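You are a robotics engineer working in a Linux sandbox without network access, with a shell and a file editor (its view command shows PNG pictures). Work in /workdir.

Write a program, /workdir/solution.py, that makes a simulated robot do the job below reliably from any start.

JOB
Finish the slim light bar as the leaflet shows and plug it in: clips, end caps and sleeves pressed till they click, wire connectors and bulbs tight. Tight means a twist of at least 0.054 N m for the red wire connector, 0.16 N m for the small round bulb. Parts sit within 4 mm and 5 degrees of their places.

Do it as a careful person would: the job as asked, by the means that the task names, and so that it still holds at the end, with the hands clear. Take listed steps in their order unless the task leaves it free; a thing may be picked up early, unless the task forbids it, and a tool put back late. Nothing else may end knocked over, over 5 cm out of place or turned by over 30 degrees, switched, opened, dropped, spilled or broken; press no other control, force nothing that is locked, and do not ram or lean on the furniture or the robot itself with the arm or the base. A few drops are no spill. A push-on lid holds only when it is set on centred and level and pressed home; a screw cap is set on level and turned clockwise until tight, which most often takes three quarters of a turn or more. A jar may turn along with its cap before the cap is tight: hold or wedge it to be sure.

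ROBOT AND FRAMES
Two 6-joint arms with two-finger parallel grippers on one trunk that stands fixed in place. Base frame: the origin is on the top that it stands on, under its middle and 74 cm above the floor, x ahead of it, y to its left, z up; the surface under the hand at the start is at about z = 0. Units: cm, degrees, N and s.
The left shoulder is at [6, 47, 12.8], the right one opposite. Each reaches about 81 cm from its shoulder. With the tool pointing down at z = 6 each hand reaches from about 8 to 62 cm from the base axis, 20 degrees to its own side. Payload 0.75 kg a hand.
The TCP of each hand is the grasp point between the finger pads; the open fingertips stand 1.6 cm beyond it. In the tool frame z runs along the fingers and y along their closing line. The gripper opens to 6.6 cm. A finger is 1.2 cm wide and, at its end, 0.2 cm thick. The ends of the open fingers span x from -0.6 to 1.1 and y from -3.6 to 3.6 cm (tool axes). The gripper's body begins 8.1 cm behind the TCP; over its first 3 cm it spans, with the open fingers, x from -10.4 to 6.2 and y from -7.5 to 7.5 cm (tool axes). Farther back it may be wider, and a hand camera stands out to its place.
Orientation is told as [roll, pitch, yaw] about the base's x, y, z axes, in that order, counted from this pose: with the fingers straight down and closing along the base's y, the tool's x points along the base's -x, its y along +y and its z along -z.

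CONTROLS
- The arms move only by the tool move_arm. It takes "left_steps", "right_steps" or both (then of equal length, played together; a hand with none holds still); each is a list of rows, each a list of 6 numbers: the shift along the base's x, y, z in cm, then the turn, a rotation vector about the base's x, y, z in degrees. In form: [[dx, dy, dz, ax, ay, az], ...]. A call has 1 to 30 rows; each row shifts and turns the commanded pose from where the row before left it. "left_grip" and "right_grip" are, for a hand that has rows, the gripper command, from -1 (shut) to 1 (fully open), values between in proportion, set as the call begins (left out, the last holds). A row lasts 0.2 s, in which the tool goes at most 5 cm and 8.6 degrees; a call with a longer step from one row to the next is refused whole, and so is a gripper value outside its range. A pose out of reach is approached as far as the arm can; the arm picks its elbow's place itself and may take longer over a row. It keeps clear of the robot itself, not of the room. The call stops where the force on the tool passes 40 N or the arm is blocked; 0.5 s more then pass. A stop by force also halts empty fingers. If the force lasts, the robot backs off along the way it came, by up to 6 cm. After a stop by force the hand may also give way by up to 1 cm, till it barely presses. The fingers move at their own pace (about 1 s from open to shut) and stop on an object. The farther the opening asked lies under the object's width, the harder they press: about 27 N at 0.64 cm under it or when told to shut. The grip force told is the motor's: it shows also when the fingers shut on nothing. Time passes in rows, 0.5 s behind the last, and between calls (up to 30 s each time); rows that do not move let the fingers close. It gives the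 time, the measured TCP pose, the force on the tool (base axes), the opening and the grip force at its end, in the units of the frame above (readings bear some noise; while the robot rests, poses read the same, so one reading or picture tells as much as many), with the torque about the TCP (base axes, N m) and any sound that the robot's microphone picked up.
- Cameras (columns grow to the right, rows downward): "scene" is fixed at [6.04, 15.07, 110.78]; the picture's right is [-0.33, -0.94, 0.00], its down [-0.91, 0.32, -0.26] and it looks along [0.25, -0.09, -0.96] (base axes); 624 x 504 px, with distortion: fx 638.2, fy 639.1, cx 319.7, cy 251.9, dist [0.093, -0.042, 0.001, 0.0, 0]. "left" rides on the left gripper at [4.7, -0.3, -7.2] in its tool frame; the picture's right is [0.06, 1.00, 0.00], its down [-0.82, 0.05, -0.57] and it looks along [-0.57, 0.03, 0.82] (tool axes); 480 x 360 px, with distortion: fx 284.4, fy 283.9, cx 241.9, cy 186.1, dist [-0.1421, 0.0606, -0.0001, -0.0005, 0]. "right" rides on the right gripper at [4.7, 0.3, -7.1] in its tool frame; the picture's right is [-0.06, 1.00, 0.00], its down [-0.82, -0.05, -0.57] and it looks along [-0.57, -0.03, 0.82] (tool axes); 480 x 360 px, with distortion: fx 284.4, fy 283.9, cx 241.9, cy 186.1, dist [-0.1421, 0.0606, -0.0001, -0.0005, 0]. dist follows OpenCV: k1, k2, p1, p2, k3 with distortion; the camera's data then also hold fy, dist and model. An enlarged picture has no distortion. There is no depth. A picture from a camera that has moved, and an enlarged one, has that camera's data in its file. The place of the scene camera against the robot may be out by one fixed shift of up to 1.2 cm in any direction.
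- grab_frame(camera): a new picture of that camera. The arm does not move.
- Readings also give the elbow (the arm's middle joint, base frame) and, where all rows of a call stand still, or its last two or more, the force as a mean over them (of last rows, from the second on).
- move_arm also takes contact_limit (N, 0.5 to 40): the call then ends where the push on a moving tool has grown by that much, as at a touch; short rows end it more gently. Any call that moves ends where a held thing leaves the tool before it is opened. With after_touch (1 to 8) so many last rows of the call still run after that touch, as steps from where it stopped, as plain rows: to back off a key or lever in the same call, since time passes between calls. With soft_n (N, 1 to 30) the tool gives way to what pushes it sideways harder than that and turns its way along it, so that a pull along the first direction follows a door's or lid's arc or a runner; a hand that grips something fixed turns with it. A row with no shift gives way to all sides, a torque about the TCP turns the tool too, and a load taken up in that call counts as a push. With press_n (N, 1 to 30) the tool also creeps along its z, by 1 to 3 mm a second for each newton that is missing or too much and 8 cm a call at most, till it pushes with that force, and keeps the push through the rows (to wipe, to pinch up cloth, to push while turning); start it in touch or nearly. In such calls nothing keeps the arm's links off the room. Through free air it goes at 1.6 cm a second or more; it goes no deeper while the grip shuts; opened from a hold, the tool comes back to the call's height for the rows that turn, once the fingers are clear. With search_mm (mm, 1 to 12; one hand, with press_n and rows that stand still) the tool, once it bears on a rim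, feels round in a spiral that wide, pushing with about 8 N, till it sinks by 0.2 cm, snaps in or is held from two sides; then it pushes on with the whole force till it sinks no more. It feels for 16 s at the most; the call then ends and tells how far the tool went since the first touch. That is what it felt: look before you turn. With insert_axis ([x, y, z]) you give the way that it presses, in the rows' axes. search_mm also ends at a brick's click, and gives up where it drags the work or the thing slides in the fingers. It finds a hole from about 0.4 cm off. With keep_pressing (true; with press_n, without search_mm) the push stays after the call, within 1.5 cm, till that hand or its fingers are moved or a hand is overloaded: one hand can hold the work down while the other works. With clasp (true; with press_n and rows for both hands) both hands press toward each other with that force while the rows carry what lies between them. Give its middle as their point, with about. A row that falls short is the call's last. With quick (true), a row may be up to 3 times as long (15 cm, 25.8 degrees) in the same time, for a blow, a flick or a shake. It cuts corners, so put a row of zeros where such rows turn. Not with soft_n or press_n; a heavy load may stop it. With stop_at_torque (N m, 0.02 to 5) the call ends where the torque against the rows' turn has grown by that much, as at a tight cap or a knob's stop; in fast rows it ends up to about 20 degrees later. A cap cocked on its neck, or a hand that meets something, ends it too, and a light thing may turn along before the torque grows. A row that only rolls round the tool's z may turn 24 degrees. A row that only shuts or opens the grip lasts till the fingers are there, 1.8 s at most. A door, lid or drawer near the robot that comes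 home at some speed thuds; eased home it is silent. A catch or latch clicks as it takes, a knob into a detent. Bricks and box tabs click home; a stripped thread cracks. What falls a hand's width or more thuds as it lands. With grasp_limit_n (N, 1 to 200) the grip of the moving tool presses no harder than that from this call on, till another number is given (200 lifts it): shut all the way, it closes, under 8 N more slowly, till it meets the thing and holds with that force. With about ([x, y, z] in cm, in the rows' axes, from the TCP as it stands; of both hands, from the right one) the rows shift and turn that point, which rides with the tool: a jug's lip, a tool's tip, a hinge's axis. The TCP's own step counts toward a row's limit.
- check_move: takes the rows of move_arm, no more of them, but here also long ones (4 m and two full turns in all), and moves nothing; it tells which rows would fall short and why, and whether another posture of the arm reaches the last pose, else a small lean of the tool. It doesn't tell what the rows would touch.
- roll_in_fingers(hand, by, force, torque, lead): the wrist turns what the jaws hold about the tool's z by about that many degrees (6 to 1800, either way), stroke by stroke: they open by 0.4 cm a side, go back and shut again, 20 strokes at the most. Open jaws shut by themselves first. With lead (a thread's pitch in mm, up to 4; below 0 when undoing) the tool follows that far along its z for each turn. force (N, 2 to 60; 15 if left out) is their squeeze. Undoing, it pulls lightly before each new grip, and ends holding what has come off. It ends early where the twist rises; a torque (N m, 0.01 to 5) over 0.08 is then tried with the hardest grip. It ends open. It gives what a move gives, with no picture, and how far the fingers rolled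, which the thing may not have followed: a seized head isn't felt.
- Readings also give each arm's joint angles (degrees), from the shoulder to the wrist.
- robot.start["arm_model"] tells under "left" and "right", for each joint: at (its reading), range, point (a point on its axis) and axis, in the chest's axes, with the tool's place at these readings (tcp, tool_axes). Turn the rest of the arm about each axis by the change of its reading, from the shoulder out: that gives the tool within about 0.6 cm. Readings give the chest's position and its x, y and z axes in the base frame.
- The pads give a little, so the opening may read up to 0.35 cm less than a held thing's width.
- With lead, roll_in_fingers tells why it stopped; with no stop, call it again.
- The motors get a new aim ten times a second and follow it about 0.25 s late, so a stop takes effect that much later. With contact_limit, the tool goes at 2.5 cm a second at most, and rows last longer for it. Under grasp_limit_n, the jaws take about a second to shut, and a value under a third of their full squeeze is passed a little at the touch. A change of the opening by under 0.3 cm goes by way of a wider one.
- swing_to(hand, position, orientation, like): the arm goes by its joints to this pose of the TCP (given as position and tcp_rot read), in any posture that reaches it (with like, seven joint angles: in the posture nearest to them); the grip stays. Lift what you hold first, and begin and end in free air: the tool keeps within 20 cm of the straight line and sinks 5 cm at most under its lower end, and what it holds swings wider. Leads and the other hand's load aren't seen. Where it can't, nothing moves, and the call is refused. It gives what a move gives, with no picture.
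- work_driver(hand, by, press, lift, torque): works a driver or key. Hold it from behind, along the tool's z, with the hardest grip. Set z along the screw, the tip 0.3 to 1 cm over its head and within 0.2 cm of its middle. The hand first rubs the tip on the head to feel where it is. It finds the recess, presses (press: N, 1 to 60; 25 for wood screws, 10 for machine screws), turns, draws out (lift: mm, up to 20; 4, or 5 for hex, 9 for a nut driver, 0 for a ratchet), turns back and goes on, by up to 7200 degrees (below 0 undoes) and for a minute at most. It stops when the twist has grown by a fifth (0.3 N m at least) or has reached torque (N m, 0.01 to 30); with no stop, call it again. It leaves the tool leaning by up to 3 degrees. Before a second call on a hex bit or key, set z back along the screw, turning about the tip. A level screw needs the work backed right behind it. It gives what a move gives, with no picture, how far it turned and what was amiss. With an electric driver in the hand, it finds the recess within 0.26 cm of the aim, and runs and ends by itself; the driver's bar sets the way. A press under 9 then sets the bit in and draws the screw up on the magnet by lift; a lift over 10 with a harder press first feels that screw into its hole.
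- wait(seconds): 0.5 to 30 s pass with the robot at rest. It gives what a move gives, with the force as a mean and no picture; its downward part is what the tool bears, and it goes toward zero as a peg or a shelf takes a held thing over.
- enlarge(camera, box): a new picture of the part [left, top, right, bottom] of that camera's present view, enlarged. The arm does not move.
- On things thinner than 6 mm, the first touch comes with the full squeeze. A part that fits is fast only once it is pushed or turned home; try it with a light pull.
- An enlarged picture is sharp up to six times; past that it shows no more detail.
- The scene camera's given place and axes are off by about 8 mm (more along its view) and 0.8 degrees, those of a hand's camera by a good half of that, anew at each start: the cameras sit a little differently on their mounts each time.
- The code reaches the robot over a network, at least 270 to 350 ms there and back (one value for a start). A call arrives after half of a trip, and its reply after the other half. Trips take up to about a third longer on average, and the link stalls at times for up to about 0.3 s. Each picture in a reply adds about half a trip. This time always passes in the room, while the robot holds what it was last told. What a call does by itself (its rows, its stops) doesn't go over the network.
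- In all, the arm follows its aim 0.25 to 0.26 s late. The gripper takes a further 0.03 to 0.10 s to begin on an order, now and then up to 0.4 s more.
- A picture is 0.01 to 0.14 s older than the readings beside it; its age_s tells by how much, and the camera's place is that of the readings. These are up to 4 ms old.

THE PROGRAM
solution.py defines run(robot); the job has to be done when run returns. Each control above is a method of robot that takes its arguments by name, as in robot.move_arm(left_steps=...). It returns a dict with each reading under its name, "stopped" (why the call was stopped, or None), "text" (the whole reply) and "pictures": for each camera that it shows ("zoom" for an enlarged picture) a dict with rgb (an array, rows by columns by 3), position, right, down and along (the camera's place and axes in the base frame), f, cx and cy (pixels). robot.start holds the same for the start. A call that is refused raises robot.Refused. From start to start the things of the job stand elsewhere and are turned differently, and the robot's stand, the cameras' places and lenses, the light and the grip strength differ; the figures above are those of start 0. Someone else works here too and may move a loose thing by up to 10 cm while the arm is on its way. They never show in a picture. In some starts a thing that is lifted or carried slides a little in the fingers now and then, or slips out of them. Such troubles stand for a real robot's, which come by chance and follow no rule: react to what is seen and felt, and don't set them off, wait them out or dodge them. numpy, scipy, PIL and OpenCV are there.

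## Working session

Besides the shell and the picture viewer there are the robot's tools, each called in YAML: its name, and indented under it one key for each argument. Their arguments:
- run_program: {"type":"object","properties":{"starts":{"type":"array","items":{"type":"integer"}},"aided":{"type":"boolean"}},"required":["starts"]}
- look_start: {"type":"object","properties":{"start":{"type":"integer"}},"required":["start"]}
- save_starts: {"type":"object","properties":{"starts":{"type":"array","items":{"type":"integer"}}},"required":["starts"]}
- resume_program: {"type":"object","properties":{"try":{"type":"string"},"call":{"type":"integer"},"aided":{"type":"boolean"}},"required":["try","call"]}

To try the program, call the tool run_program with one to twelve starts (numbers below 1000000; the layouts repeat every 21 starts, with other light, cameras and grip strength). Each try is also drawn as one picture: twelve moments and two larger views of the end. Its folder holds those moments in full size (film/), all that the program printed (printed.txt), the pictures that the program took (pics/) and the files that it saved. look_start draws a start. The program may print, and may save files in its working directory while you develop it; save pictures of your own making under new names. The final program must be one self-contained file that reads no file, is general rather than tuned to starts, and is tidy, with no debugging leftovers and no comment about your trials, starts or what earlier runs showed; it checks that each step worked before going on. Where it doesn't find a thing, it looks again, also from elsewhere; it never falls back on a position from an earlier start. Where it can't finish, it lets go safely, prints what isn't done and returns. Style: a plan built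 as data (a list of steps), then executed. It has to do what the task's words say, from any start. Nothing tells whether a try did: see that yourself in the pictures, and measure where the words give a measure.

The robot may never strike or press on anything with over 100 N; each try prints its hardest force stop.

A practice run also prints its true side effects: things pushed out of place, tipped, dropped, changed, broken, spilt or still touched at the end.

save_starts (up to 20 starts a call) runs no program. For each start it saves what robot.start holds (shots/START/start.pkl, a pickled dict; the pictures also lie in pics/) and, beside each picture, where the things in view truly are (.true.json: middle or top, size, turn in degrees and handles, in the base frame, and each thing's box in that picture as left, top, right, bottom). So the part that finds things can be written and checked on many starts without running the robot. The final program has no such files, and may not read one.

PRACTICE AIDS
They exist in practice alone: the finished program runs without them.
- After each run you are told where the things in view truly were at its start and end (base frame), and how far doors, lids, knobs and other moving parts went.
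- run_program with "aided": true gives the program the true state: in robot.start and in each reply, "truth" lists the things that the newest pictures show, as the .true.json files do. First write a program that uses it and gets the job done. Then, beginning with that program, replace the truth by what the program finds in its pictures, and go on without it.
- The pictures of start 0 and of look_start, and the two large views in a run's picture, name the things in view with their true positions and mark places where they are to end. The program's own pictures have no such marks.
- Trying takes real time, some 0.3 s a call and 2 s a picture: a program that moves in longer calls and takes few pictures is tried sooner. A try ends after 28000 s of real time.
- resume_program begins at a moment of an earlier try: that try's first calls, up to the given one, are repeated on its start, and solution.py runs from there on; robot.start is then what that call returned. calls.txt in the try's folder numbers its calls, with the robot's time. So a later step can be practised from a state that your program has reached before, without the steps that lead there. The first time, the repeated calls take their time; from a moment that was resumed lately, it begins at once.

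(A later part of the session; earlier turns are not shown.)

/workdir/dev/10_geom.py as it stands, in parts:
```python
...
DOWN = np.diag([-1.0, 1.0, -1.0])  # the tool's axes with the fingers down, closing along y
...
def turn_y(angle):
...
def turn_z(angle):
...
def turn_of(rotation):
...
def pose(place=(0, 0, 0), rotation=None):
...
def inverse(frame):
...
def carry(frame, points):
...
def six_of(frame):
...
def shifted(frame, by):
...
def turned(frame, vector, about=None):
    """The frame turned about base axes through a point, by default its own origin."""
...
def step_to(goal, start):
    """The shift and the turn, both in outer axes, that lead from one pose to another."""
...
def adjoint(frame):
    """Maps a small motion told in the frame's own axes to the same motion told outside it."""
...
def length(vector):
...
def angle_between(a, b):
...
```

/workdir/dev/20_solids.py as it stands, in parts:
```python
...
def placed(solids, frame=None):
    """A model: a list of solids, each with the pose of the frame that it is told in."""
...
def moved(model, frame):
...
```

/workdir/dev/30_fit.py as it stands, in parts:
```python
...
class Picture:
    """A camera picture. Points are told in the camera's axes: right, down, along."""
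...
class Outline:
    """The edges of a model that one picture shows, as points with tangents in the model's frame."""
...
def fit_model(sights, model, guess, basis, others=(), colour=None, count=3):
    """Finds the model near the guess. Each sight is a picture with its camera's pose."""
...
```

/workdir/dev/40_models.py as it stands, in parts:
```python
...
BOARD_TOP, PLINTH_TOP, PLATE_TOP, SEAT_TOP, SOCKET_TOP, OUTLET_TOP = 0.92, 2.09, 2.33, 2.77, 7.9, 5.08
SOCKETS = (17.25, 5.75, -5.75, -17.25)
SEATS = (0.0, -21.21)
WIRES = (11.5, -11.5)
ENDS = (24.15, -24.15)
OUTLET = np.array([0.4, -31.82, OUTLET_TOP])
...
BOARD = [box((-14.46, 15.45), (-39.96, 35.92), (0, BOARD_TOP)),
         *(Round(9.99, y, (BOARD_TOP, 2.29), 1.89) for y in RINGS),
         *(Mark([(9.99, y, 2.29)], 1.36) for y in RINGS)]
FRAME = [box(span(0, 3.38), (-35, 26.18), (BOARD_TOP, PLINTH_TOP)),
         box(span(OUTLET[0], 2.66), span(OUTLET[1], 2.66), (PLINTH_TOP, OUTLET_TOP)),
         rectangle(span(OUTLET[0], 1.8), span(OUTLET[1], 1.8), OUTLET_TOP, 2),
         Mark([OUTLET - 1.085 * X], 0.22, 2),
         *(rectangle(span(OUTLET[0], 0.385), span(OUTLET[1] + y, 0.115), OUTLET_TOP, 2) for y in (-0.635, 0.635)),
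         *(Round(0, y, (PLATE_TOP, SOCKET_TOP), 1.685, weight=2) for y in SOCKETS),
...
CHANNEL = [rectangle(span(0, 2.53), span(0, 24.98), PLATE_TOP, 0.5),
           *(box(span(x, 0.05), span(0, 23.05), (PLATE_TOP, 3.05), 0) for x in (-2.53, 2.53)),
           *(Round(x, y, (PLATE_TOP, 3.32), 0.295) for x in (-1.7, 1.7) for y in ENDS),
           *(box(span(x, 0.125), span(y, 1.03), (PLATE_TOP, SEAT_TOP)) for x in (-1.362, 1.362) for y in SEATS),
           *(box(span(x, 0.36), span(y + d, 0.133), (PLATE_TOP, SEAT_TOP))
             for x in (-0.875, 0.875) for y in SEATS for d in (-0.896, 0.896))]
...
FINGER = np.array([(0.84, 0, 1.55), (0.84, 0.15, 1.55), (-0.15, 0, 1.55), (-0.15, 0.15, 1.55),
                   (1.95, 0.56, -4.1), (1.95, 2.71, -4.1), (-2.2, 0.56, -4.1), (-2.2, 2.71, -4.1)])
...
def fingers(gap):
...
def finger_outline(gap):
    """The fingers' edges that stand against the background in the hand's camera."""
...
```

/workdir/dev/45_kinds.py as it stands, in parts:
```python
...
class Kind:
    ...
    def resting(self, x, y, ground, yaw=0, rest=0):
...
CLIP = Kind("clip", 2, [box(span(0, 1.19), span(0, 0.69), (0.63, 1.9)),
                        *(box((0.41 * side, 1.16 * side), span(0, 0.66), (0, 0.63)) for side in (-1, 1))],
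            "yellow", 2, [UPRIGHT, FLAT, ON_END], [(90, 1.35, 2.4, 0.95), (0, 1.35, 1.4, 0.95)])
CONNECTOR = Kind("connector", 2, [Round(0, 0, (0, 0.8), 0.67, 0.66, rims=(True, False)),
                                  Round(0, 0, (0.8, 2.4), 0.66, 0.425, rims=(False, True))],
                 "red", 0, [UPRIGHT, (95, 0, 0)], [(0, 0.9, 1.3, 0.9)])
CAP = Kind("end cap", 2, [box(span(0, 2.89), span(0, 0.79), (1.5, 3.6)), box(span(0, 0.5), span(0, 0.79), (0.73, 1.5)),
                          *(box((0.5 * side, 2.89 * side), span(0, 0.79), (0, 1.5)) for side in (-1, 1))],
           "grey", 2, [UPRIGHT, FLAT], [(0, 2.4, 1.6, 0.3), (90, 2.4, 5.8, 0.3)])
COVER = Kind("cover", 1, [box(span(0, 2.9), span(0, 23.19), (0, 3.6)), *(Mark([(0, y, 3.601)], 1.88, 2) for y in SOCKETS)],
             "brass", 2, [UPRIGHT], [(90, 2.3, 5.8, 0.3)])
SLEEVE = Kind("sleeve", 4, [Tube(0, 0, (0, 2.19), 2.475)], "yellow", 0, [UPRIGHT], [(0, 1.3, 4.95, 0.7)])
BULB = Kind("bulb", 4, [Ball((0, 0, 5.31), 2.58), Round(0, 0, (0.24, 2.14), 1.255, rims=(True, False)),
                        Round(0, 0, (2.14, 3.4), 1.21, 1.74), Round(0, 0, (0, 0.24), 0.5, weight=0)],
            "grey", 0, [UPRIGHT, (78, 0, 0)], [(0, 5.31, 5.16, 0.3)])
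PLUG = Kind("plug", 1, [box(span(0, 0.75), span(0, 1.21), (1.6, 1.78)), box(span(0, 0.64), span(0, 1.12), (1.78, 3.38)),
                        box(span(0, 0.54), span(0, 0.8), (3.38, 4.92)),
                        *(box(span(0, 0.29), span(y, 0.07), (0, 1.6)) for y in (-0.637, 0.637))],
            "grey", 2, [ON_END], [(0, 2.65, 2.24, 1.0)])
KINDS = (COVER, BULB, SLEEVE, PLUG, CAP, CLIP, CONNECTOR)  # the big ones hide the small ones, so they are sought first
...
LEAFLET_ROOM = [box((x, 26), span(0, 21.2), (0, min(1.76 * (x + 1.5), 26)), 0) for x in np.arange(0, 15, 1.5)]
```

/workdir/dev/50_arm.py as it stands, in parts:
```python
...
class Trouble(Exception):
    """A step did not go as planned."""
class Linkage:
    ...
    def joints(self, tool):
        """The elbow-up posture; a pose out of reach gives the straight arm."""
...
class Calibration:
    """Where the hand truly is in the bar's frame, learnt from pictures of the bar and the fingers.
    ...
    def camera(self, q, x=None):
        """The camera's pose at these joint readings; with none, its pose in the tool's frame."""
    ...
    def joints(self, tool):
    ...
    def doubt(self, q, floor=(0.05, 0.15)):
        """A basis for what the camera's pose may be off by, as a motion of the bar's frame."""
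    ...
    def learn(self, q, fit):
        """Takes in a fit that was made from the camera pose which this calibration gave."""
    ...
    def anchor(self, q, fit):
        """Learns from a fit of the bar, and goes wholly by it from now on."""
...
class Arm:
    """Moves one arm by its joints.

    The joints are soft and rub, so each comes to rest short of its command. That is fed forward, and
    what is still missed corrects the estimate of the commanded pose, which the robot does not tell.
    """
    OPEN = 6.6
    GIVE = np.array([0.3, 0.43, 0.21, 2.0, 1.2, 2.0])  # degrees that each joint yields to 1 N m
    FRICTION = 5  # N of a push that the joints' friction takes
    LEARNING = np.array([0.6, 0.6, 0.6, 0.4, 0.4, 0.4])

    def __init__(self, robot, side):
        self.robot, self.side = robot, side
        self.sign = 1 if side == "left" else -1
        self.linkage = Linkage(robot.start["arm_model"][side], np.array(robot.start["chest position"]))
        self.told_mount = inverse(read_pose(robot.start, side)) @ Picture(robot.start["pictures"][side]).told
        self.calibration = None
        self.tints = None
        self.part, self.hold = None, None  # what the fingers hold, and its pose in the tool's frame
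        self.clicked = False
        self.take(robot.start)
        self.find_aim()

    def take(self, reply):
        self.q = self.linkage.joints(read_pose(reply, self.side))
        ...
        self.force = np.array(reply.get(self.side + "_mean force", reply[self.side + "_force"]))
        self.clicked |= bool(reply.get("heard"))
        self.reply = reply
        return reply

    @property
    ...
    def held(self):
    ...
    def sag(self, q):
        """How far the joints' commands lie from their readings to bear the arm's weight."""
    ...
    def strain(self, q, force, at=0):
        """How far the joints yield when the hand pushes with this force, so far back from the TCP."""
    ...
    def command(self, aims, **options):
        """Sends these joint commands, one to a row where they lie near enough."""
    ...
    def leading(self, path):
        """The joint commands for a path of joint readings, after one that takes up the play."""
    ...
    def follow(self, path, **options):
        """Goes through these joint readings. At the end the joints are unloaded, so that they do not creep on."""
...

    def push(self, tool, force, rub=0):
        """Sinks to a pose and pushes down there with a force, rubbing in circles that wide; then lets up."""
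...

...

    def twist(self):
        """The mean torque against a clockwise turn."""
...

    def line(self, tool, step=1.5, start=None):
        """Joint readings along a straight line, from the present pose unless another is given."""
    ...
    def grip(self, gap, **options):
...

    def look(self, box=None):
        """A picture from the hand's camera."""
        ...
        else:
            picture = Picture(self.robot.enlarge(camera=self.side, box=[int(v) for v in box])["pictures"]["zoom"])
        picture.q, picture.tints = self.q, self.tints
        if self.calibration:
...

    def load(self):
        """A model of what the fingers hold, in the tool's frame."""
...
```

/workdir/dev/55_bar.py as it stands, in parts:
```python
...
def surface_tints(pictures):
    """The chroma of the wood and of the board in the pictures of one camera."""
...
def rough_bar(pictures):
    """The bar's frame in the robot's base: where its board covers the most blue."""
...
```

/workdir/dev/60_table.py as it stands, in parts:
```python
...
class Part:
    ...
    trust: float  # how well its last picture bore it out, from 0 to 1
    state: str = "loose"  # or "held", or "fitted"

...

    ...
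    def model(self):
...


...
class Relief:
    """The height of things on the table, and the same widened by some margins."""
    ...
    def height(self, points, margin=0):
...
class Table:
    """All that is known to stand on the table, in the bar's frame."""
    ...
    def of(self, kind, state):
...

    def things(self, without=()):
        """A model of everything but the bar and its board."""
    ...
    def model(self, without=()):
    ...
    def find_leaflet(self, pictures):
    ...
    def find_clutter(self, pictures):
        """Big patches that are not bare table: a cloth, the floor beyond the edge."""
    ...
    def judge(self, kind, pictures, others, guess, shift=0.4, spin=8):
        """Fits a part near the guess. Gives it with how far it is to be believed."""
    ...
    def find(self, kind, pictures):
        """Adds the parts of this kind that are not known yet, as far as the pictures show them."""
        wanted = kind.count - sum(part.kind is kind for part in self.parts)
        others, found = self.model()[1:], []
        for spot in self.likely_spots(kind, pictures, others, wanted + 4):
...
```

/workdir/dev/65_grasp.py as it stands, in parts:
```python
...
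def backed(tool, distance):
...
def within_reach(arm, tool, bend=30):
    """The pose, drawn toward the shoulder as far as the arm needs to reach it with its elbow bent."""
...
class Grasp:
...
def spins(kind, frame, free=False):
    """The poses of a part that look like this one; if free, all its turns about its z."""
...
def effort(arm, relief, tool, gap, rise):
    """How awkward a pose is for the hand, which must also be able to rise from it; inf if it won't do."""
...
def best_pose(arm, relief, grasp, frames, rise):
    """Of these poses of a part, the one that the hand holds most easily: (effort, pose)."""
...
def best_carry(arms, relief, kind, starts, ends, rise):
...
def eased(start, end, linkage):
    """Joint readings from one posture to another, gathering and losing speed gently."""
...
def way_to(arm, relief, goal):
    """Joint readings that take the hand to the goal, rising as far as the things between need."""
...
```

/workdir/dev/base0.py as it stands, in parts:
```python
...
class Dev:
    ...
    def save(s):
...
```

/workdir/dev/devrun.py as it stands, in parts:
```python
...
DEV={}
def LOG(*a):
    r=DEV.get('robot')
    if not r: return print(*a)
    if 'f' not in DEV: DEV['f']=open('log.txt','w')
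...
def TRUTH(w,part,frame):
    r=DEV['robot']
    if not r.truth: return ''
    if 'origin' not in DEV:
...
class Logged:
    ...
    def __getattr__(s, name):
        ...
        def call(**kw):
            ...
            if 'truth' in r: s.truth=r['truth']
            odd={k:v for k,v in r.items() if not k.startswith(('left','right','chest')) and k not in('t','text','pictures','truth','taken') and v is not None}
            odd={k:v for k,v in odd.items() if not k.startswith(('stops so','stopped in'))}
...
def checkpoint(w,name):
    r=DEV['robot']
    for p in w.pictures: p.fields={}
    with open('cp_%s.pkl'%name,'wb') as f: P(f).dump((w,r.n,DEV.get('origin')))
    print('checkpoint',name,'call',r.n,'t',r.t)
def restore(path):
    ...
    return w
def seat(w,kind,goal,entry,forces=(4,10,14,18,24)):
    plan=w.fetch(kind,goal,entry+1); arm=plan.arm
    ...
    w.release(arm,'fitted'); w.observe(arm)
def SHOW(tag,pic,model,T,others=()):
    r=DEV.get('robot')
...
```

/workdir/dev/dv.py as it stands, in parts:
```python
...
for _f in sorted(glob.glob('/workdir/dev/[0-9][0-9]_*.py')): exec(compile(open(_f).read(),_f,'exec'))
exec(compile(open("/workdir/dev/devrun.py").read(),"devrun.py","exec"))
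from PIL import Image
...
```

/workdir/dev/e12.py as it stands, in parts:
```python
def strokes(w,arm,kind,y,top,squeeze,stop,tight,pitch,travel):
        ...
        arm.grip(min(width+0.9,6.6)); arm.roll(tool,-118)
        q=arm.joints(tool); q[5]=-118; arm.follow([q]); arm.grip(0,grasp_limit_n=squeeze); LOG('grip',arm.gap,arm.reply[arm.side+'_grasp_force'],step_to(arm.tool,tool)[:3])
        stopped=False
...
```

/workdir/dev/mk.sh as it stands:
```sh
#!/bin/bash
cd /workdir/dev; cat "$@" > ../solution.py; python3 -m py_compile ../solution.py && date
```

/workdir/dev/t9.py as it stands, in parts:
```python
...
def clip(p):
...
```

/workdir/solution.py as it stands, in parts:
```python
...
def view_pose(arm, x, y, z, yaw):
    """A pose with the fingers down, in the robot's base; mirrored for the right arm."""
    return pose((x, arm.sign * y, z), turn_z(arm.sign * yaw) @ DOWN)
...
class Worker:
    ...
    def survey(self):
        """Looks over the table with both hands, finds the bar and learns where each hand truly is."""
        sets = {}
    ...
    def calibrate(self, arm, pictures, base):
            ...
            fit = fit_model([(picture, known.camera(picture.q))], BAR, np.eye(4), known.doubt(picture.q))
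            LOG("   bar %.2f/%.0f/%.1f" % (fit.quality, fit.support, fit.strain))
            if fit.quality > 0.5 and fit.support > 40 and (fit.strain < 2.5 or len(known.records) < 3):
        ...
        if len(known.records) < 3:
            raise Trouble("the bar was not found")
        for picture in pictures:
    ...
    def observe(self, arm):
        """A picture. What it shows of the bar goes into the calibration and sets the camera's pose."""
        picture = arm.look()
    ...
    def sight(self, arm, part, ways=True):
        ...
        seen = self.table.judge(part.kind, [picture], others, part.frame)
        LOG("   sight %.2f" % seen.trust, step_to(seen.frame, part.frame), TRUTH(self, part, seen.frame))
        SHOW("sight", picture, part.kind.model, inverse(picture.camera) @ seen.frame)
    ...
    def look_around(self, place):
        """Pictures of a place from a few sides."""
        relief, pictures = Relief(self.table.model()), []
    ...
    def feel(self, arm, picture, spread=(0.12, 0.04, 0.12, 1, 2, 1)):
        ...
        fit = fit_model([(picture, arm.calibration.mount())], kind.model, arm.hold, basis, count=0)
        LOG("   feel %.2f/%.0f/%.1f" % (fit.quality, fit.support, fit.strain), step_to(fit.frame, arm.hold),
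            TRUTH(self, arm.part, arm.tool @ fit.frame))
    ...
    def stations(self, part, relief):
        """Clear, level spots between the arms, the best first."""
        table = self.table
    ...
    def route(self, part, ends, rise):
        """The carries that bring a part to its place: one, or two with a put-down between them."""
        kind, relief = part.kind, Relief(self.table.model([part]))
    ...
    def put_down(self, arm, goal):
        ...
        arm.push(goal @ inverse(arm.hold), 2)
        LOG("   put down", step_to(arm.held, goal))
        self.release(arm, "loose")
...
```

```bash
cd /workdir/dev; cp 70_job.py old_70_job.txt; python3 - <<'EOF'
s=open('50_arm.py').read()
s=s.replace('''    FRICTION = 5  # N of a push that the joints' friction takes
''','')
s=s.replace('''        self.clicked |= bool(reply.get("heard"))
        self.reply = reply
        return reply
''','''        self.reply = self.listen(reply)

    def listen(self, reply):
        self.clicked |= any(word in str(reply.get("heard")) for word in ("snap", "click"))
        return reply
''')
a=s.index("    def push(self"); b=s.index("    def twist(self)")
s=s[:a]+'''    def push(self, tool, force):
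        """Sinks toward a pose, pushes down there with a force, and lets up."""
        end = self.joints(tool)
        aims = self.leading(self.line(tool, 0.25))
        pushing = aims[-1] + self.strain(end, -force * Z)
        aims += list(np.linspace(aims[-1], pushing, 2 + int(force / 4))[1:]) + [pushing] * 2
        with suppress(Trouble):  # friction counts toward the force limit, so a firm push may end in a stop
            self.command(aims + [end + self.sag(end)])

    def roll(self, tool, end, force=0):
        """Turns the wrist to this reading with the hand at this pose, pushing down with a force."""
        q = self.joints(tool)
        q = q + self.sag(q) + self.strain(q, -force * Z)
        angles = np.linspace(self.q[5], end, math.ceil(abs(end - self.q[5]) / 8.4) + 1)
        self.command([np.r_[q[:5], angle] for angle in angles])

'''+s[b:]
a=s.index("    def look(self, box=None)"); b=s.index("        picture.q, picture.tints")
s=s[:a]+'''    def look(self):
        """A picture from the hand's camera."""
        picture = Picture(self.listen(self.robot.grab_frame(camera=self.side))["pictures"][self.side])
'''+s[b:]
open('50_arm.py','w').write(s)
EOF
cat > 68_plan.py <<'EOF'


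# ---------------------------------------------------------------- the plan

@dataclass(frozen=True)
class Thread:
    pitch: float
    squeeze: float  # the grip for turning; it slips before the thread can come to harm
    torque: float  # N m that count as tight


@dataclass(frozen=True)
class Step:
    kind: Kind
    place: tuple  # where the part's foot is once it has been pushed home
    entry: float  # how far over that place it first meets the bar
    pushes: tuple  # the forces that are tried in turn whenever it does not go on
    clicks: bool = False
    thread: Thread = None


FIRM, LIGHT = (0, 4, 9, 14, 18, 24), (0, 3, 6)
PLAN = [*(Step(CLIP, (0, y, PLATE_TOP), 0.45, FIRM, clicks=True) for y in SEATS),
        *(Step(CONNECTOR, (0, y, 3.4), 0.85, LIGHT, thread=Thread(0.2, 20, 0.054)) for y in WIRES),
        *(Step(CAP, (0, y, PLATE_TOP), 1.0, FIRM, clicks=True) for y in ENDS),
        Step(COVER, (0, 0, PLINTH_TOP), SOCKET_TOP - PLINTH_TOP, LIGHT),
        *(Step(SLEEVE, (0, y, 5.7), 2.2, FIRM, clicks=True) for y in SOCKETS),
        *(Step(BULB, (0, y, 6.2), 1.7, LIGHT, thread=Thread(0.36, 9, 0.16)) for y in SOCKETS[::-1]),
        Step(PLUG, tuple(OUTLET - 1.6 * Z), 1.6, FIRM, clicks=True)]
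EOF
cat > 70_job.py <<'EOF'


# ---------------------------------------------------------------- looking and getting about

BAR = placed(BOARD + FRAME + CHANNEL)
VIEWS = [(44, 32, 34, 60), (40, 32, 30, 30), (40, 24, 34, 0), (36, 20, 34, -135), (36, 20, 30, -165), (32, 24, 34, -180)]
PARK = (20, 45, 24, 0)


def view_pose(arm, x, y, z, yaw):
    """A pose with the fingers down, in the robot's base; mirrored for the right arm."""
    return pose((x, arm.sign * y, z), turn_z(arm.sign * yaw) @ DOWN)


class Observer:
    """Keeps track of the bar, the hands and the parts."""

    def __init__(self, robot):
        self.arms = [Arm(robot, side) for side in ("left", "right")]
        self.table = None

    def swing(self, arm, view):
        arm.follow(eased(arm.q, arm.linkage.joints(view_pose(arm, *view)), arm.linkage))

    def survey(self):
        """Looks over the table with both hands, finds the bar and learns where each hand truly is."""
        sets = {}
        self.swing(self.arms[0], PARK)
        for arm in self.arms[::-1]:
            sets[arm] = []
            for view in VIEWS:
                self.swing(arm, view)
                sets[arm].append(arm.look())
            if arm is self.arms[1]:
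                self.swing(arm, PARK)
        pictures = [picture for own in sets.values() for picture in own]
        base = inverse(rough_bar(pictures))
        for arm, own in sets.items():
            self.calibrate(arm, own, base)
        self.table = Table(self.arms[0].calibration.base(), [arm.linkage.shoulder for arm in self.arms])
        self.table.find_leaflet(pictures)
        self.table.find_clutter(pictures)
        for kind in KINDS:
            self.table.find(kind, pictures)
        LOG("survey", PARTS(self))

    def calibrate(self, arm, pictures, base):
        known = arm.calibration = Calibration(arm.linkage, arm.told_mount, base)
        known.learn(None, fit_model([(picture, known.mount()) for picture in pictures], finger_outline(arm.gap),
                                    np.eye(4), known.doubt(None)))
        for picture in pictures:
            picture.screens = moved(fingers(arm.gap), inverse(known.mount()))
        for picture in sorted(pictures, key=lambda p: -Outline(p, BAR, inverse(known.camera(p.q))).weights.sum()):
            fit = fit_model([(picture, known.camera(picture.q))], BAR, np.eye(4), known.doubt(picture.q))
            LOG("   bar %.2f/%.0f/%.1f" % (fit.quality, fit.support, fit.strain))
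            if fit.quality > 0.5 and fit.support > 40 and (fit.strain < 2.5 or len(known.records) < 3):
                known.learn(picture.q, fit)
        if len(known.records) < 3:
            raise Trouble("the bar was not found")
        for picture in pictures:
            picture.camera = known.camera(picture.q)
        arm.tints = surface_tints(pictures)
        for picture in pictures:
            picture.tints = arm.tints

    def observe(self, arm):
        """A picture. What it shows of the bar goes into the calibration and sets the camera's pose."""
        picture = arm.look()
        known, things, sights = arm.calibration, self.table.things(), [(picture, picture.camera)]
        fit = fit_model(sights, BAR, np.eye(4), known.doubt(arm.q, (0.08, 0.2)), things, count=0)
        if fit.quality < 0.6:
            wide = fit_model(sights, BAR, np.eye(4), known.doubt(arm.q, (0.3, 0.5)), things, count=2)
            LOG("   bar narrow %.2f wide %.2f" % (fit.quality, wide.quality))
            fit = wide if wide.quality > fit.quality + 0.1 else fit
        LOG("   bar %.2f/%.0f/%.1f" % (fit.quality, fit.support, fit.strain),
            step_to(inverse(fit.frame) @ arm.tool, arm.tool))
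        SHOW("bar", picture, BAR, inverse(picture.camera) @ fit.frame, things)
        if fit.quality > 0.45 and fit.support > 40:
            known.anchor(arm.q, fit)
            picture.camera = known.camera(arm.q)
        return picture

    def park(self, arm):
        parked = arm.calibration.base() @ view_pose(arm, *PARK)
        if length(arm.tool[:3, 3] - parked[:3, 3]) > 8:
            arm.follow(way_to(arm, Relief(self.table.model()), parked))

    def travel(self, arm, goal, gap=None):
        for other in self.arms:
            other.calibration.local = np.eye(4)
            if other is not arm:
                self.park(other)
        arm.follow(way_to(arm, Relief(self.table.model()), goal), gap=gap)

    def sight(self, arm, part):
        """Finds a loose part anew in a close picture."""
        picture = self.observe(arm)
        seen = self.table.judge(part.kind, [picture], self.table.model([part])[1:], part.frame)
        LOG("   sight %.2f" % seen.trust, step_to(seen.frame, part.frame), TRUTH(self, part, seen.frame))
        SHOW("sight", picture, part.kind.model, inverse(picture.camera) @ seen.frame)
        if seen.trust < 0.4:
            part.state = "lost"
            raise Trouble(f"the {part.kind.name} is not where it was")
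        part.frame, part.trust = seen.frame, seen.trust

    def feel(self, arm):
        """Measures how the held part lies in the fingers, where it may have slid or turned."""
        picture, kind, mount = self.observe(arm), arm.part.kind, arm.calibration.mount()
        picture.screens = moved(fingers(arm.gap), inverse(mount))
        around = moved(self.table.model(), inverse(arm.tool))

        def fitted(guess, spread, count):
            return fit_model([(picture, mount)], kind.model, guess, adjoint(inverse(guess)) @ np.diag(spread),
                             around, count=count)
        slight = (0.12, 0.04, 0.12, 1, 2, 1)
        fit = fitted(arm.hold, slight, 0)
        if fit.quality < arm.clearness - 0.07:
            wide = fitted(arm.hold, (0.5, 0.05, 0.5, 2, 10, 2), 3)
            LOG("   feel narrow %.2f wide %.2f" % (fit.quality, wide.quality), step_to(wide.frame, arm.hold))
            if wide.quality > fit.quality + 0.06:
                fit = fitted(wide.frame, slight, 0)
        LOG("   feel %.2f/%.0f/%.1f" % (fit.quality, fit.support, fit.strain), step_to(fit.frame, arm.hold),
            TRUTH(self, arm.part, arm.tool @ fit.frame))
        SHOW("feel", picture, kind.model, inverse(mount) @ fit.frame, moved(around, inverse(fit.frame)))
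        if fit.quality < 0.3:
            raise Trouble(f"the {kind.name} is not seen in the fingers")
        arm.hold, arm.clearness = fit.frame, fit.quality

    def look_around(self, place):
        """Pictures of a place from a few sides."""
        relief, pictures = Relief(self.table.model()), []
        views = [(arm, pose(place, turn_z(yaw) @ turn_y(lean) @ DOWN) @ pose((3.6, 0, -18)))
                 for arm in self.arms for yaw in range(0, 360, 30) for lean in (-30, -15, 0, 15, 30)]
        costs = [effort(arm, relief, shifted(tool, -3 * Z), Arm.OPEN, 4) for arm, tool in views]
        arm = views[np.argmin(costs)][0]
        for index in np.argsort(costs):
            eye = (views[index][1] @ arm.calibration.mount())[:3, 3]
            if (views[index][0] is arm and costs[index] < 20 and len(pictures) < 3
                    and all(length(eye - picture.camera[:3, 3]) > 8 for picture in pictures)):
                self.travel(arm, views[index][1], Arm.OPEN)
                pictures.append(self.observe(arm))
        return pictures

    def look_over(self):
        """New pictures of the whole table."""
        pictures = []
        for arm, view in product(self.arms, VIEWS):
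            self.travel(arm, arm.calibration.base() @ view_pose(arm, *view), Arm.OPEN)
            pictures.append(self.observe(arm))
        return pictures

    def seek(self, kind):
        """Looks for the missing parts of a kind: around where they last were, then everywhere."""
        table = self.table
        lost = table.of(kind, "lost")
        table.parts = [part for part in table.parts if part not in lost]
        for part in lost:
            table.find(kind, self.look_around(part.middle * (1, 1, 0)))
            LOG("seek near", [(p.middle, round(p.trust, 2)) for p in table.last])
        if table.missing(kind) and (lost or not table.of(kind, "loose")):
            table.find(kind, self.look_over())
            LOG("seek all", [(p.middle, round(p.trust, 2)) for p in table.last])


# ---------------------------------------------------------------- handling the parts

class Worker(Observer):
    def stations(self, relief):
        """Clear, level spots between the arms, the best first."""
        table = self.table
        spots = carry(table.base, list(product(np.arange(11, 32, 1.5), np.arange(-12, 13, 1.5), [0])))
        spots[:, 2] = table.floors.height(spots)
        level = np.all([table.floors.height(spots + 2.2 * turn_z(a)[:, 0]) == spots[:, 2] for a in range(0, 360, 45)], 0)
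        room = sum(relief.height(spots, margin) <= spots[:, 2] + 1 for margin in (3, 4, 5, 6.5, 8))
        cost = np.linalg.norm(spots - carry(table.base, (21, 0, 0)), axis=1) / 5 - room
        return [spots[i] for i in np.argsort(cost) if level[i] and room[i]]

    def route(self, part, step):
        """The carries that bring a part to its place: one, or two with a put-down between them."""
        kind, relief = part.kind, Relief(self.table.model([part]))
        starts, ends, rise = spins(kind, part.frame), spins(kind, pose(step.place)), step.entry + 1
        routes = [[best_carry(self.arms, relief, kind, starts, ends, rise)]]
        if routes[0][0].cost > 8 and kind not in (COVER, PLUG):
            for spot, yaw in product(self.stations(relief)[:1], range(0, 180, 30) if kind.turns else [0]):
                between = spins(kind, kind.resting(*spot, yaw))
                routes.append([best_carry(self.arms, relief, kind, starts, between, 3),
                               best_carry(self.arms, relief, kind, between, ends, rise)])
        return min(routes, key=cost_of)

    def pick(self, part, plan):
        arm, grasp = plan.arm, plan.grasp
        part.frame = plan.start
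        self.travel(arm, within_reach(arm, backed(part.frame @ grasp.frame, 8)), Arm.OPEN)
        self.sight(arm, part)
        top = carry(part.frame, part.kind.points)[:, 2].max()
        tool = part.frame @ grasp.frame
        above = (top + 0.9 - carry(tool, FINGER[:4])[:, 2].min()) / -tool[2, 2]
        arm.follow(arm.line(backed(tool, above)))
        self.sight(arm, part)
        tool = part.frame @ grasp.frame
        part.state = "lost"  # till the fingers have it
        arm.follow(arm.line(backed(tool, above - 0.5), 0.2), gap=grasp.opening)
        arm.follow(arm.line(tool, 0.5))
        arm.grip(0, grasp_limit_n=200)
        LOG("   gripped", arm.gap, arm.reply[arm.side + "_grasp_force"], step_to(arm.tool, tool))
        if not -0.45 < arm.gap - grasp.width < 0.25:
            raise Trouble(f"the fingers missed the {part.kind.name}")
        hold = inverse(arm.tool) @ part.frame
        arm.part, arm.hold, arm.clearness = part, shifted(hold, -carry(hold, part.kind.middle)[1] * Y), 1
        part.state = "held"
        arm.follow(arm.line(shifted(arm.tool, 3 * Z)))
        self.feel(arm)

    def poise(self, arm, goals, height):
        """Brings the held part to stand so high over the easiest of these poses, and gives that pose."""
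        grasp = Grasp(inverse(arm.hold), arm.gap, 0)
        cost, goal = best_pose(arm, Relief(self.table.model()), grasp, goals, height + 0.5)
        LOG("poise", round(cost, 1), six_of(goal))
        if cost == math.inf:
            raise Trouble(f"the {arm.part.kind.name} lies badly in the fingers")
        self.travel(arm, shifted(goal, (height + 2) * Z) @ inverse(arm.hold))
        for extra in (0.8, 0):
            self.feel(arm)
            arm.follow(arm.line(shifted(goal, (height + extra) * Z) @ inverse(arm.hold), 0.5))
        self.feel(arm)
        return goal

    def release(self, arm, state):
        part = arm.part
        part.frame, part.state, arm.part = arm.held, state, None
        self.let_go(arm)

    def let_go(self, arm):
        arm.grip(min(arm.gap + 1.2, Arm.OPEN))
        arm.follow(arm.line(backed(arm.tool, 4)))

    def put_down(self, arm, goals):
        part, goal = arm.part, self.poise(arm, goals, 0.5)
        arm.push(shifted(goal, -0.1 * Z) @ inverse(arm.hold), 1)
        LOG("   put down", step_to(arm.held, goal), TRUTH(self, part, arm.held))
        self.release(arm, "loose")
        part.frame[2, 3] = goal[2, 3]

    def fetch(self, step):
        """Picks up the part that is most easily brought to the step's place, and gives the arm that holds it."""
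        kind = step.kind
        self.seek(kind)
        for _ in range(3):
            routes = {part: self.route(part, step) for part in self.table.of(kind, "loose")}
            if not routes:
                raise Trouble(f"no {kind.name} was found")
            part = min(routes, key=lambda part: cost_of(routes[part]))
            first, *rest = routes[part]
            LOG("route", kind.name, part.middle, [(round(c.cost, 1), c.arm and (c.arm.side, six_of(c.grasp.frame))) for c in routes[part]])
            if cost_of(routes[part]) == math.inf:
                break
            self.pick(part, first)
            if not rest:
                return first.arm
            self.put_down(first.arm, spins(kind, first.end))
        raise Trouble(f"no way was found to bring the {kind.name} to its place")

    def press_home(self, arm, step, goal):
        """Sinks the part bit by bit and pushes harder only when it stalls. Tells whether it got home."""
        level, arm.clicked = 0, False
        for _ in range(20):
            before = arm.held[2, 3] - goal[2, 3]
            stride = np.clip(before, 0.15, 0.9 if before > 2.5 else 0.55)
            arm.push(shifted(goal, (before - stride) * Z) @ inverse(arm.hold), step.pushes[level])
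            LOG("push", step.pushes[level], step_to(arm.held, goal), arm.force, arm.clicked)
            if step.clicks and arm.clicked:
                return True
            self.feel(arm)
            miss = step_to(arm.held, goal)
            LOG("felt", miss)
            if length(miss[:2]) > 0.7 or length(miss[3:5]) > 8:
                return False
            if miss[2] < 0.15 and level and not step.clicks:
                return True
            if before - miss[2] < 0.15 or miss[2] < 0.15:
                level += 1
                on_rim = miss[2] > max(step.entry - 0.25, 0.35)
                if level == len(step.pushes) or on_rim and step.pushes[level] > 9:
                    return False
        return False

    def insert(self, arm, step):
        for _ in range(3):
            goal = self.poise(arm, spins(step.kind, pose(step.place)), step.entry + 0.3)
            LOG("poised", step_to(arm.held, goal), arm.q)
            if self.press_home(arm, step, goal):
                part = arm.part
                self.release(arm, "fitted")
                part.frame = goal
                return part
            arm.follow(arm.line(shifted(goal, (step.entry + 1.5) * Z) @ inverse(arm.hold), 0.5))
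            self.feel(arm)
        raise Trouble(f"the {step.kind.name} did not go home")

    def tighten(self, part, step):
        """Screws the part down, stroke by stroke, till it bears half as much again as the twist asked for."""
        thread, (_, height, width, depth) = step.thread, step.kind.grips[0]
        opening = min(width + 1, Arm.OPEN)

        def grasp_pose(arm, angle):
            tool = pose(np.add(step.place, (height + depth - thread.pitch * min(angle / 360, 2)) * Z), DOWN)
            return turned(tool, Z * (arm.joints(tool)[5] + STROKE))
        arm = min(self.arms, key=lambda arm: max(65 - arm.joints(grasp_pose(arm, 0))[2], 0)
                  + length(arm.tool[:3, 3] - step.place) / 20)
        self.travel(arm, backed(grasp_pose(arm, 0), 4.5), opening)
        self.observe(arm)
        arm.follow(arm.line(backed(grasp_pose(arm, 0), 2.8), 0.5))
        self.observe(arm)
        angle = 0
        while angle < 1200:
            tool = grasp_pose(arm, angle)
            if angle:
                arm.grip(opening)
                arm.roll(tool, -STROKE)
            arm.follow(arm.line(tool, 0.5))
            arm.roll(tool, 10 - STROKE)
            friction = arm.twist()
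            arm.grip(0, grasp_limit_n=thread.squeeze)
            LOG("grip", arm.gap, arm.reply[arm.side + "_grasp_force"], round(friction, 3), step_to(arm.tool, tool)[:3], TRUTH(self, part, part.frame))
            if abs(arm.gap - width) > 0.4:
                break
            while arm.q[5] < STROKE - 20 and arm.gap > width - 0.4:
                before = arm.q[5]
                arm.roll(grasp_pose(arm, angle), before + 33, 7)
                angle += max(arm.q[5] - before, 10)
                twist = arm.twist() - friction
                LOG("   twist", round(angle), round(twist, 3), arm.gap, step_to(arm.tool, tool)[:3])
                if twist > 1.5 * thread.torque:
                    part.frame = pose(np.subtract(step.place, 2 * thread.pitch * Z))
                    return self.let_go(arm)
        part.state = "lost"
        raise Trouble(f"the {step.kind.name} did not get tight")

    def set_aside(self, arm):
        """Lays the held part down where there is room."""
        kind, spots = arm.part.kind, self.stations(Relief(self.table.model()))[:3]
        arm.follow(arm.line(shifted(arm.tool, 2 * Z)))
        self.put_down(arm, [frame for spot in spots for yaw in range(0, 360, 30)
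                            for frame in spins(kind, kind.resting(*spot, yaw))[:2]])

    def recover(self):
        """Frees the hands after a mishap."""
        for arm in self.arms:
            if arm.part and arm.gap > 0.5:
                with suppress(Trouble):
                    self.set_aside(arm)
            with suppress(Trouble):
                if arm.part:
                    self.release(arm, "lost")
                elif arm.tool[2, 3] < 16:
                    self.let_go(arm)

    def perform(self, step):
        for tries_left in range(7, -1, -1):
            try:
                part = self.insert(self.fetch(step), step)
                if step.thread:
                    self.tighten(part, step)
                return
            except Trouble as trouble:
                LOG("TROUBLE", trouble)
                self.recover()
                if not tries_left:
                    raise


STROKE = 120  # the wrist turns this far to either side


def cost_of(route):
    return sum(leg.cost + 4 for leg in route)
EOF
python3 - <<'EOF'
s=open('/workdir/dev/60_table.py').read()
s=s.replace('''    def things(self''','''    def missing(self, kind):
        return kind.count - sum(part.kind is kind for part in self.parts)

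    def things(self''')
s=s.replace('''        wanted = kind.count - sum(part.kind is kind for part in self.parts)
''','''        wanted = self.missing(kind)
''')
s=s.replace('''# or "held", or "fitted"''','''# or "held", "fitted", "lost"''')
open('/workdir/dev/60_table.py','w').write(s)
s=open('/workdir/dev/50_arm.py').read()
s=s.replace('''        self.clicked = False
        self.take''','''        self.clearness = 0  # how well the last picture showed that
        self.clicked = False
        self.take''')
open('/workdir/dev/50_arm.py','w').write(s)
s=open('/workdir/dev/devrun.py').read()
s=s.replace("    for p in w.pictures: p.fields={}\n","")
s=s.replace("    print('checkpoint',name,'call',r.n,'t',r.t)","    LOG('checkpoint',name,'call',r.n)")
a=s.index("def seat("); b=s.index("def SHOW(")
s=s[:a]+'''def PARTS(w):
    return ''.join('\\n      %s %s %.2f %s'%(p.kind.name,p.middle,p.trust,TRUTH(w,p,p.frame)) for p in w.table.parts)
'''+s[b:]
s=s.replace('''            odd={k:v for k,v in r.items()''','''            if 'calls' not in DEV: DEV['calls']=open('calls.pkl','wb'); pickle.dump(('start',{},{k:v for k,v in s.start.items() if k not in('pictures','text')}),DEV['calls'])
            pickle.dump((name,kw,{k:v for k,v in r.items() if k not in('pictures','text')}),DEV['calls']); DEV['calls'].flush()
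            odd={k:v for k,v in r.items()''')
s=s.replace("    if not r.truth: return ''","    if not r or not r.truth: return ''").replace("    r=DEV['robot']\n    if not r or","    r=DEV.get('robot')\n    if not r or")
open('/workdir/dev/devrun.py','w').write(s)
EOF
cat > full.py <<'EOF'
def run(robot, resume=None):
    robot=Logged(robot); t0=time.time(); done=0
    if RESUME: w=restore('/workdir/runs/%s/cp_%d.pkl'%RESUME[:2]); done=RESUME[1]
    else: w=Worker(robot); w.survey()
    for k,step in list(enumerate(PLAN))[done:RESUME[2] if RESUME else 99]:
        checkpoint(w,str(k)); LOG('STEP',k,step.kind.name,np.array(step.place),'real %.0f'%(time.time()-t0))
        try: w.perform(step)
        except Trouble as e: print('not done from',k,e); break
    for arm in w.arms: w.park(arm)
    LOG('END real %.0f'%(time.time()-t0))
EOF
echo "RESUME=None" > res.py; ./mk.sh [0-9]*.py devrun.py res.py full.py
```

```text
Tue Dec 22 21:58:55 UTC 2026
```

```bash
cd /workdir/dev; cat > t19.py <<'EOF'
exec(open('dv.py').read())
class R: pass
def world(s):
    st=pickle.load(open(f'../shots/{s}/start.pkl','rb')); r=R(); r.start=st; w=Worker(r); T={}
    things=[]
    for f in sorted(glob.glob(f'../shots/{s}/pics/*.true.json')):
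        for t in json.load(open(f))['things']:
            if 'centre' in t and not any(t['centre']==u['centre'] for u in things): things.append(t)
    b=[t for t in things if 'board' in t['name']][0]; o=np.array(b['centre'][:2]+[0])+(-0.5,2,0)
    for a in w.arms: a.calibration=Calibration(a.linkage,a.told_mount,pose(-o))
    w.table=Table(pose(-o),[a.linkage.shoulder for a in w.arms]); w.table.leaflet=placed(LEAFLET_ROOM,pose((19,0,0)))
    for t in things:
        for k in KINDS:
            if t['name'].endswith(k.name):
                c=np.array(t['centre'])-o; rest=0 if t['tilt']<45 or k is PLUG else 1
                yaw=t['yaw']+{'cover':90,'clip':90,'end cap':90,'plug':0}.get(k.name,0)
                if k is PLUG: yaw=-90
                w.table.parts.append(Part(k,k.resting(c[0],c[1],float(w.table.floors.height(c)),yaw,rest),1))
    return w,o
if __name__=='__main__':
  for s in map(int,sys.argv[1:]):
    w,o=world(s); out=[]; t0=time.time()
    for step in PLAN:
        routes={p:w.route(p,step) for p in w.table.of(step.kind,'loose')}
        if not routes: out.append(step.kind.name[:3]+':none'); continue
        p=min(routes,key=lambda p:cost_of(routes[p]))
        out.append(step.kind.name[:3]+':'+'+'.join('%s%.0f/%d'%(c.arm.side[0].upper(),c.cost,180-length(turn_of(c.grasp.frame@pose(rotation=turn_z(0)))) if 0 else angle_between(c.grasp.frame[:3,2],-Z)+.5) if c.arm else 'INF' for c in routes[p]))
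        p.state='fitted'; p.frame=pose(step.place)
    print(s,o[:2],' '.join(out),'%.0fs'%(time.time()-t0),flush=True)
EOF
(python3 t19.py 0 1 2 3 4 5 6 7 8 9 > a.log & python3 t19.py 10 11 12 13 14 15 16 17 18 19 > b.log; wait); cat a.log b.log
```

```text
0 [35.8 -1.5] cli:L3/0 cli:L1/0+R1/0 con:L0/0 con:R5/20 end:L1/0 end:none cov:R1/0 sle:R0/0+L0/0 sle:R2/10 sle:R0/0 sle:R0/0 bul:L0/0+R0/0 bul:L4/20 bul:L0/0 bul:L0/0 plu:R11/50 9sTraceback (most recent call last):
  File "/workdir/dev/t19.py", line 22, in <module>
    w,o=world(s); out=[]; t0=time.time()
        ~~~~~^^^
  File "/workdir/dev/t19.py", line 9, in world
    b=[t for t in things if 'board' in t['name']][0]; o=np.array(b['centre'][:2]+[0])+(-0.5,2,0)
      ~~~~~~~~~~~~~~~~~~~~~~~~~~~~~~~~~~~~~~~~~~~^^^
IndexError: list index out of range
Traceback (most recent call last):
  File "/workdir/dev/t19.py", line 22, in <module>
    w,o=world(s); out=[]; t0=time.time()
        ~~~~~^^^
  File "/workdir/dev/t19.py", line 9, in world
    b=[t for t in things if 'board' in t['name']][0]; o=np.array(b['centre'][:2]+[0])+(-0.5,2,0)
      ~~~~~~~~~~~~~~~~~~~~~~~~~~~~~~~~~~~~~~~~~~~^^^
IndexError: list index out of range
```

```bash
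cd /workdir/dev; python3 - <<'EOF'
s=open('t19.py').read()
s=s.replace("""    b=[t for t in things if 'board' in t['name']][0]; o=np.array(b['centre'][:2]+[0])+(-0.5,2,0)""","""    o=[np.array(t['centre'][:2]+[0])+d for n,d in(('board',(-0.5,2,0)),('plug',(12.2,31.4,0))) for t in things if n in t['name']]
    o=o[0] if o else np.array([35.8,8.5,0])""")
open('t19.py','w').write(s)
EOF
(python3 t19.py 1 2 3 4 5 6 7 8 9 > a.log & python3 t19.py 10 11 12 13 14 15 16 17 18 19 > b.log; wait); cat a.log b.log
```

```text
1 [30.8 -6.5] cli:L3/10 cli:L0/0+R1/0 con:L5/20 con:R13/20 end:L1/0 end:R12/50 cov:R2/0 sle:R4/20 sle:R0/0 sle:R0/0 sle:R1/0 bul:R0/0 bul:R5/30 bul:L0/0 bul:L0/0 plu:INF 11s
2 [35.8 -6.5] cli:L5/20 cli:L1/0+R1/0 con:L0/0 con:L1/0+R0/0 end:L1/0 end:R1/0 cov:R1/0 sle:R6/30 sle:R0/0 sle:R0/0 sle:R1/0 bul:R1/10 bul:L7/30 bul:L1/10 bul:L0/0 plu:R12/50 9s
3 [35.8  8.5] cli:L1/0 cli:L1/0+R1/0 con:L0/0 con:L2/10 end:L0/0 end:none cov:L1/0 sle:L2/10 sle:R0/0+L0/0 sle:R1/10 sle:R0/0 bul:L5/30 bul:L0/0 bul:L0/0 bul:L0/0 plu:R11/50 9s
4 [35.8 -1.5] cli:L3/0 cli:L1/0+R1/0 con:L0/0 con:none end:L0/0 end:R1/0 cov:R1/0 sle:R0/0+L0/0 sle:R2/10 sle:R0/0 sle:R0/0 bul:L0/0+R0/0 bul:L4/20 bul:L0/0 bul:L6/30 plu:R11/50 13s
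5 [35.8 -1.5] cli:L2/0 cli:L1/0+R1/0 con:L0/0 con:none end:L0/0 end:R1/0 cov:R1/0 sle:R0/0+L0/0 sle:R2/10 sle:R0/0 sle:R1/0 bul:R3/20 bul:L4/20 bul:L0/0 bul:L9/40 plu:R11/50 15s
6 [35.8 -1.5] cli:L2/0 cli:L1/0+R1/0 con:L0/0 con:L1/0+R0/0 end:L21/60 end:none cov:R1/0 sle:R0/0+L0/0 sle:R2/10 sle:R0/0 sle:none bul:R3/20 bul:L4/20 bul:L0/0 bul:L0/0 plu:R11/50 10s
7 [35.8  8.5] cli:L2/0 cli:L7/20+R1/0 con:L0/0 con:L2/10 end:L1/0 end:R3/0 cov:L1/0 sle:R0/0+L0/0 sle:L5/10 sle:R1/10 sle:R0/0 bul:L5/30 bul:L0/0 bul:L0/0 bul:L1/0 plu:R11/50 8s
8 [35.8 -1.5] cli:L3/0 cli:L1/0+R1/0 con:L0/0 con:L0/0+R0/0 end:L2/0 end:R2/0 cov:R1/0 sle:R0/0+L0/0 sle:R2/10 sle:R0/0 sle:R1/0 bul:R3/20 bul:L4/20 bul:L0/0 bul:L0/0 plu:R11/50 12s
9 [35.8 -1.5] cli:L3/10 cli:L1/0+R1/0 con:L0/0 con:L0/0+R0/0 end:INF end:INF cov:R1/0 sle:R0/0+L0/0 sle:R2/10 sle:R0/0 sle:R1/0 bul:R3/20 bul:L4/20 bul:L0/0 bul:L0/0 plu:R11/50 14s
10 [35.8  3.5] cli:L2/0 cli:none con:L0/0 con:L5/20 end:L2/10 end:R0/0 cov:L1/0 sle:R0/0+L0/0 sle:R5/20 sle:R0/0 sle:R2/10 bul:R5/30 bul:L2/10 bul:L0/0 bul:L0/0 plu:R11/50 9s
11 [35.8  8.5] cli:L2/0 cli:L1/0+R1/0 con:L0/0 con:L3/10 end:L0/0 end:R1/0 cov:L1/0 sle:R0/0+L0/0 sle:R0/0+L0/0 sle:R1/10 sle:R7/20 bul:L5/30 bul:L0/0 bul:L0/0 bul:L0/0 plu:R11/50 9s
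12 [35.8  8.5] cli:L1/0 cli:L2/0+R1/0 con:L0/0 con:L2/10 end:L0/0 end:R1/0 cov:L1/0 sle:L4/10 sle:R0/0+L0/0 sle:R1/10 sle:R0/0 bul:L5/30 bul:L0/0 bul:L0/0 bul:L1/0 plu:R11/50 9s
13 [35.8 -1.5] cli:L2/0 cli:L0/0+R1/0 con:L1/0 con:L3/0+R0/0 end:L2/0 end:R1/0 cov:R2/0 sle:R0/0+L0/0 sle:R2/10 sle:R0/0 sle:R0/0 bul:L0/0+R0/0 bul:L4/20 bul:L0/0 bul:L0/0 plu:R11/50 11s
14 [35.8  3.5] cli:L1/0 cli:none con:L0/0 con:L7/20 end:L1/0 end:R2/10 cov:L1/0 sle:R0/0+L0/0 sle:R5/20 sle:R0/0 sle:R3/20 bul:L7/40 bul:L2/10 bul:L0/0 bul:L0/0 plu:R11/50 10s
15 [35.8  3.5] cli:L1/0 cli:L1/0+R1/0 con:L0/0 con:L5/20 end:L0/0 end:none cov:L2/0 sle:L5/20 sle:R5/20 sle:R0/0 sle:R2/0 bul:L7/40 bul:L2/10 bul:L0/0 bul:L2/0 plu:R11/50 10s
16 [35.8 -1.5] cli:L3/0 cli:INF con:L0/0 con:L0/0+R0/0 end:L0/0 end:R1/0 cov:R1/0 sle:R0/0+L0/0 sle:R2/10 sle:R1/0 sle:R1/0 bul:R3/20 bul:L4/20 bul:L0/0 bul:L6/30 plu:R11/50 9s
17 [35.8 -6.5] cli:L5/20 cli:L1/0+R1/0 con:L0/0 con:L2/0+R0/0 end:L2/0 end:R1/0 cov:R1/0 sle:R6/30 sle:R0/0 sle:R0/0 sle:R1/0 bul:R1/10 bul:L7/40 bul:L1/10 bul:L2/10 plu:R12/50 9s
18 [35.8 -1.5] cli:L3/0 cli:L1/0+R1/0 con:L0/0 con:L4/10+R0/0 end:L0/0 end:R2/0 cov:R1/0 sle:R0/0+L0/0 sle:R2/10 sle:R0/0 sle:R1/0 bul:R3/20 bul:L4/20 bul:L0/0 bul:L0/0 plu:R11/50 10s
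19 [35.8 -1.5] cli:L3/0 cli:INF con:L0/0 con:L2/10+R0/0 end:L0/0 end:R1/0 cov:R1/0 sle:R0/0+L0/0 sle:R2/10 sle:R0/0 sle:R1/0 bul:R3/20 bul:L4/20 bul:L0/0 bul:L1/10 plu:R11/50 12s
```

```bash
cd /workdir/dev; python3 - <<'EOF'
import glob,cv2,numpy as np
from PIL import Image
ims=[np.array(Image.open(glob.glob(f'../shots/{s}/pics/*scene.png')[0]).convert('RGB')) for s in (1,9,16,19)]
ims=[cv2.resize((255*(i/255)**0.8).astype(np.uint8),None,fx=1.4,fy=1.4,interpolation=cv2.INTER_CUBIC) for i in ims]
Image.fromarray(np.vstack([np.hstack(ims[:2]),np.hstack(ims[2:])])).save('../pics/a.png')
EOF
```

```text
(no output)
```

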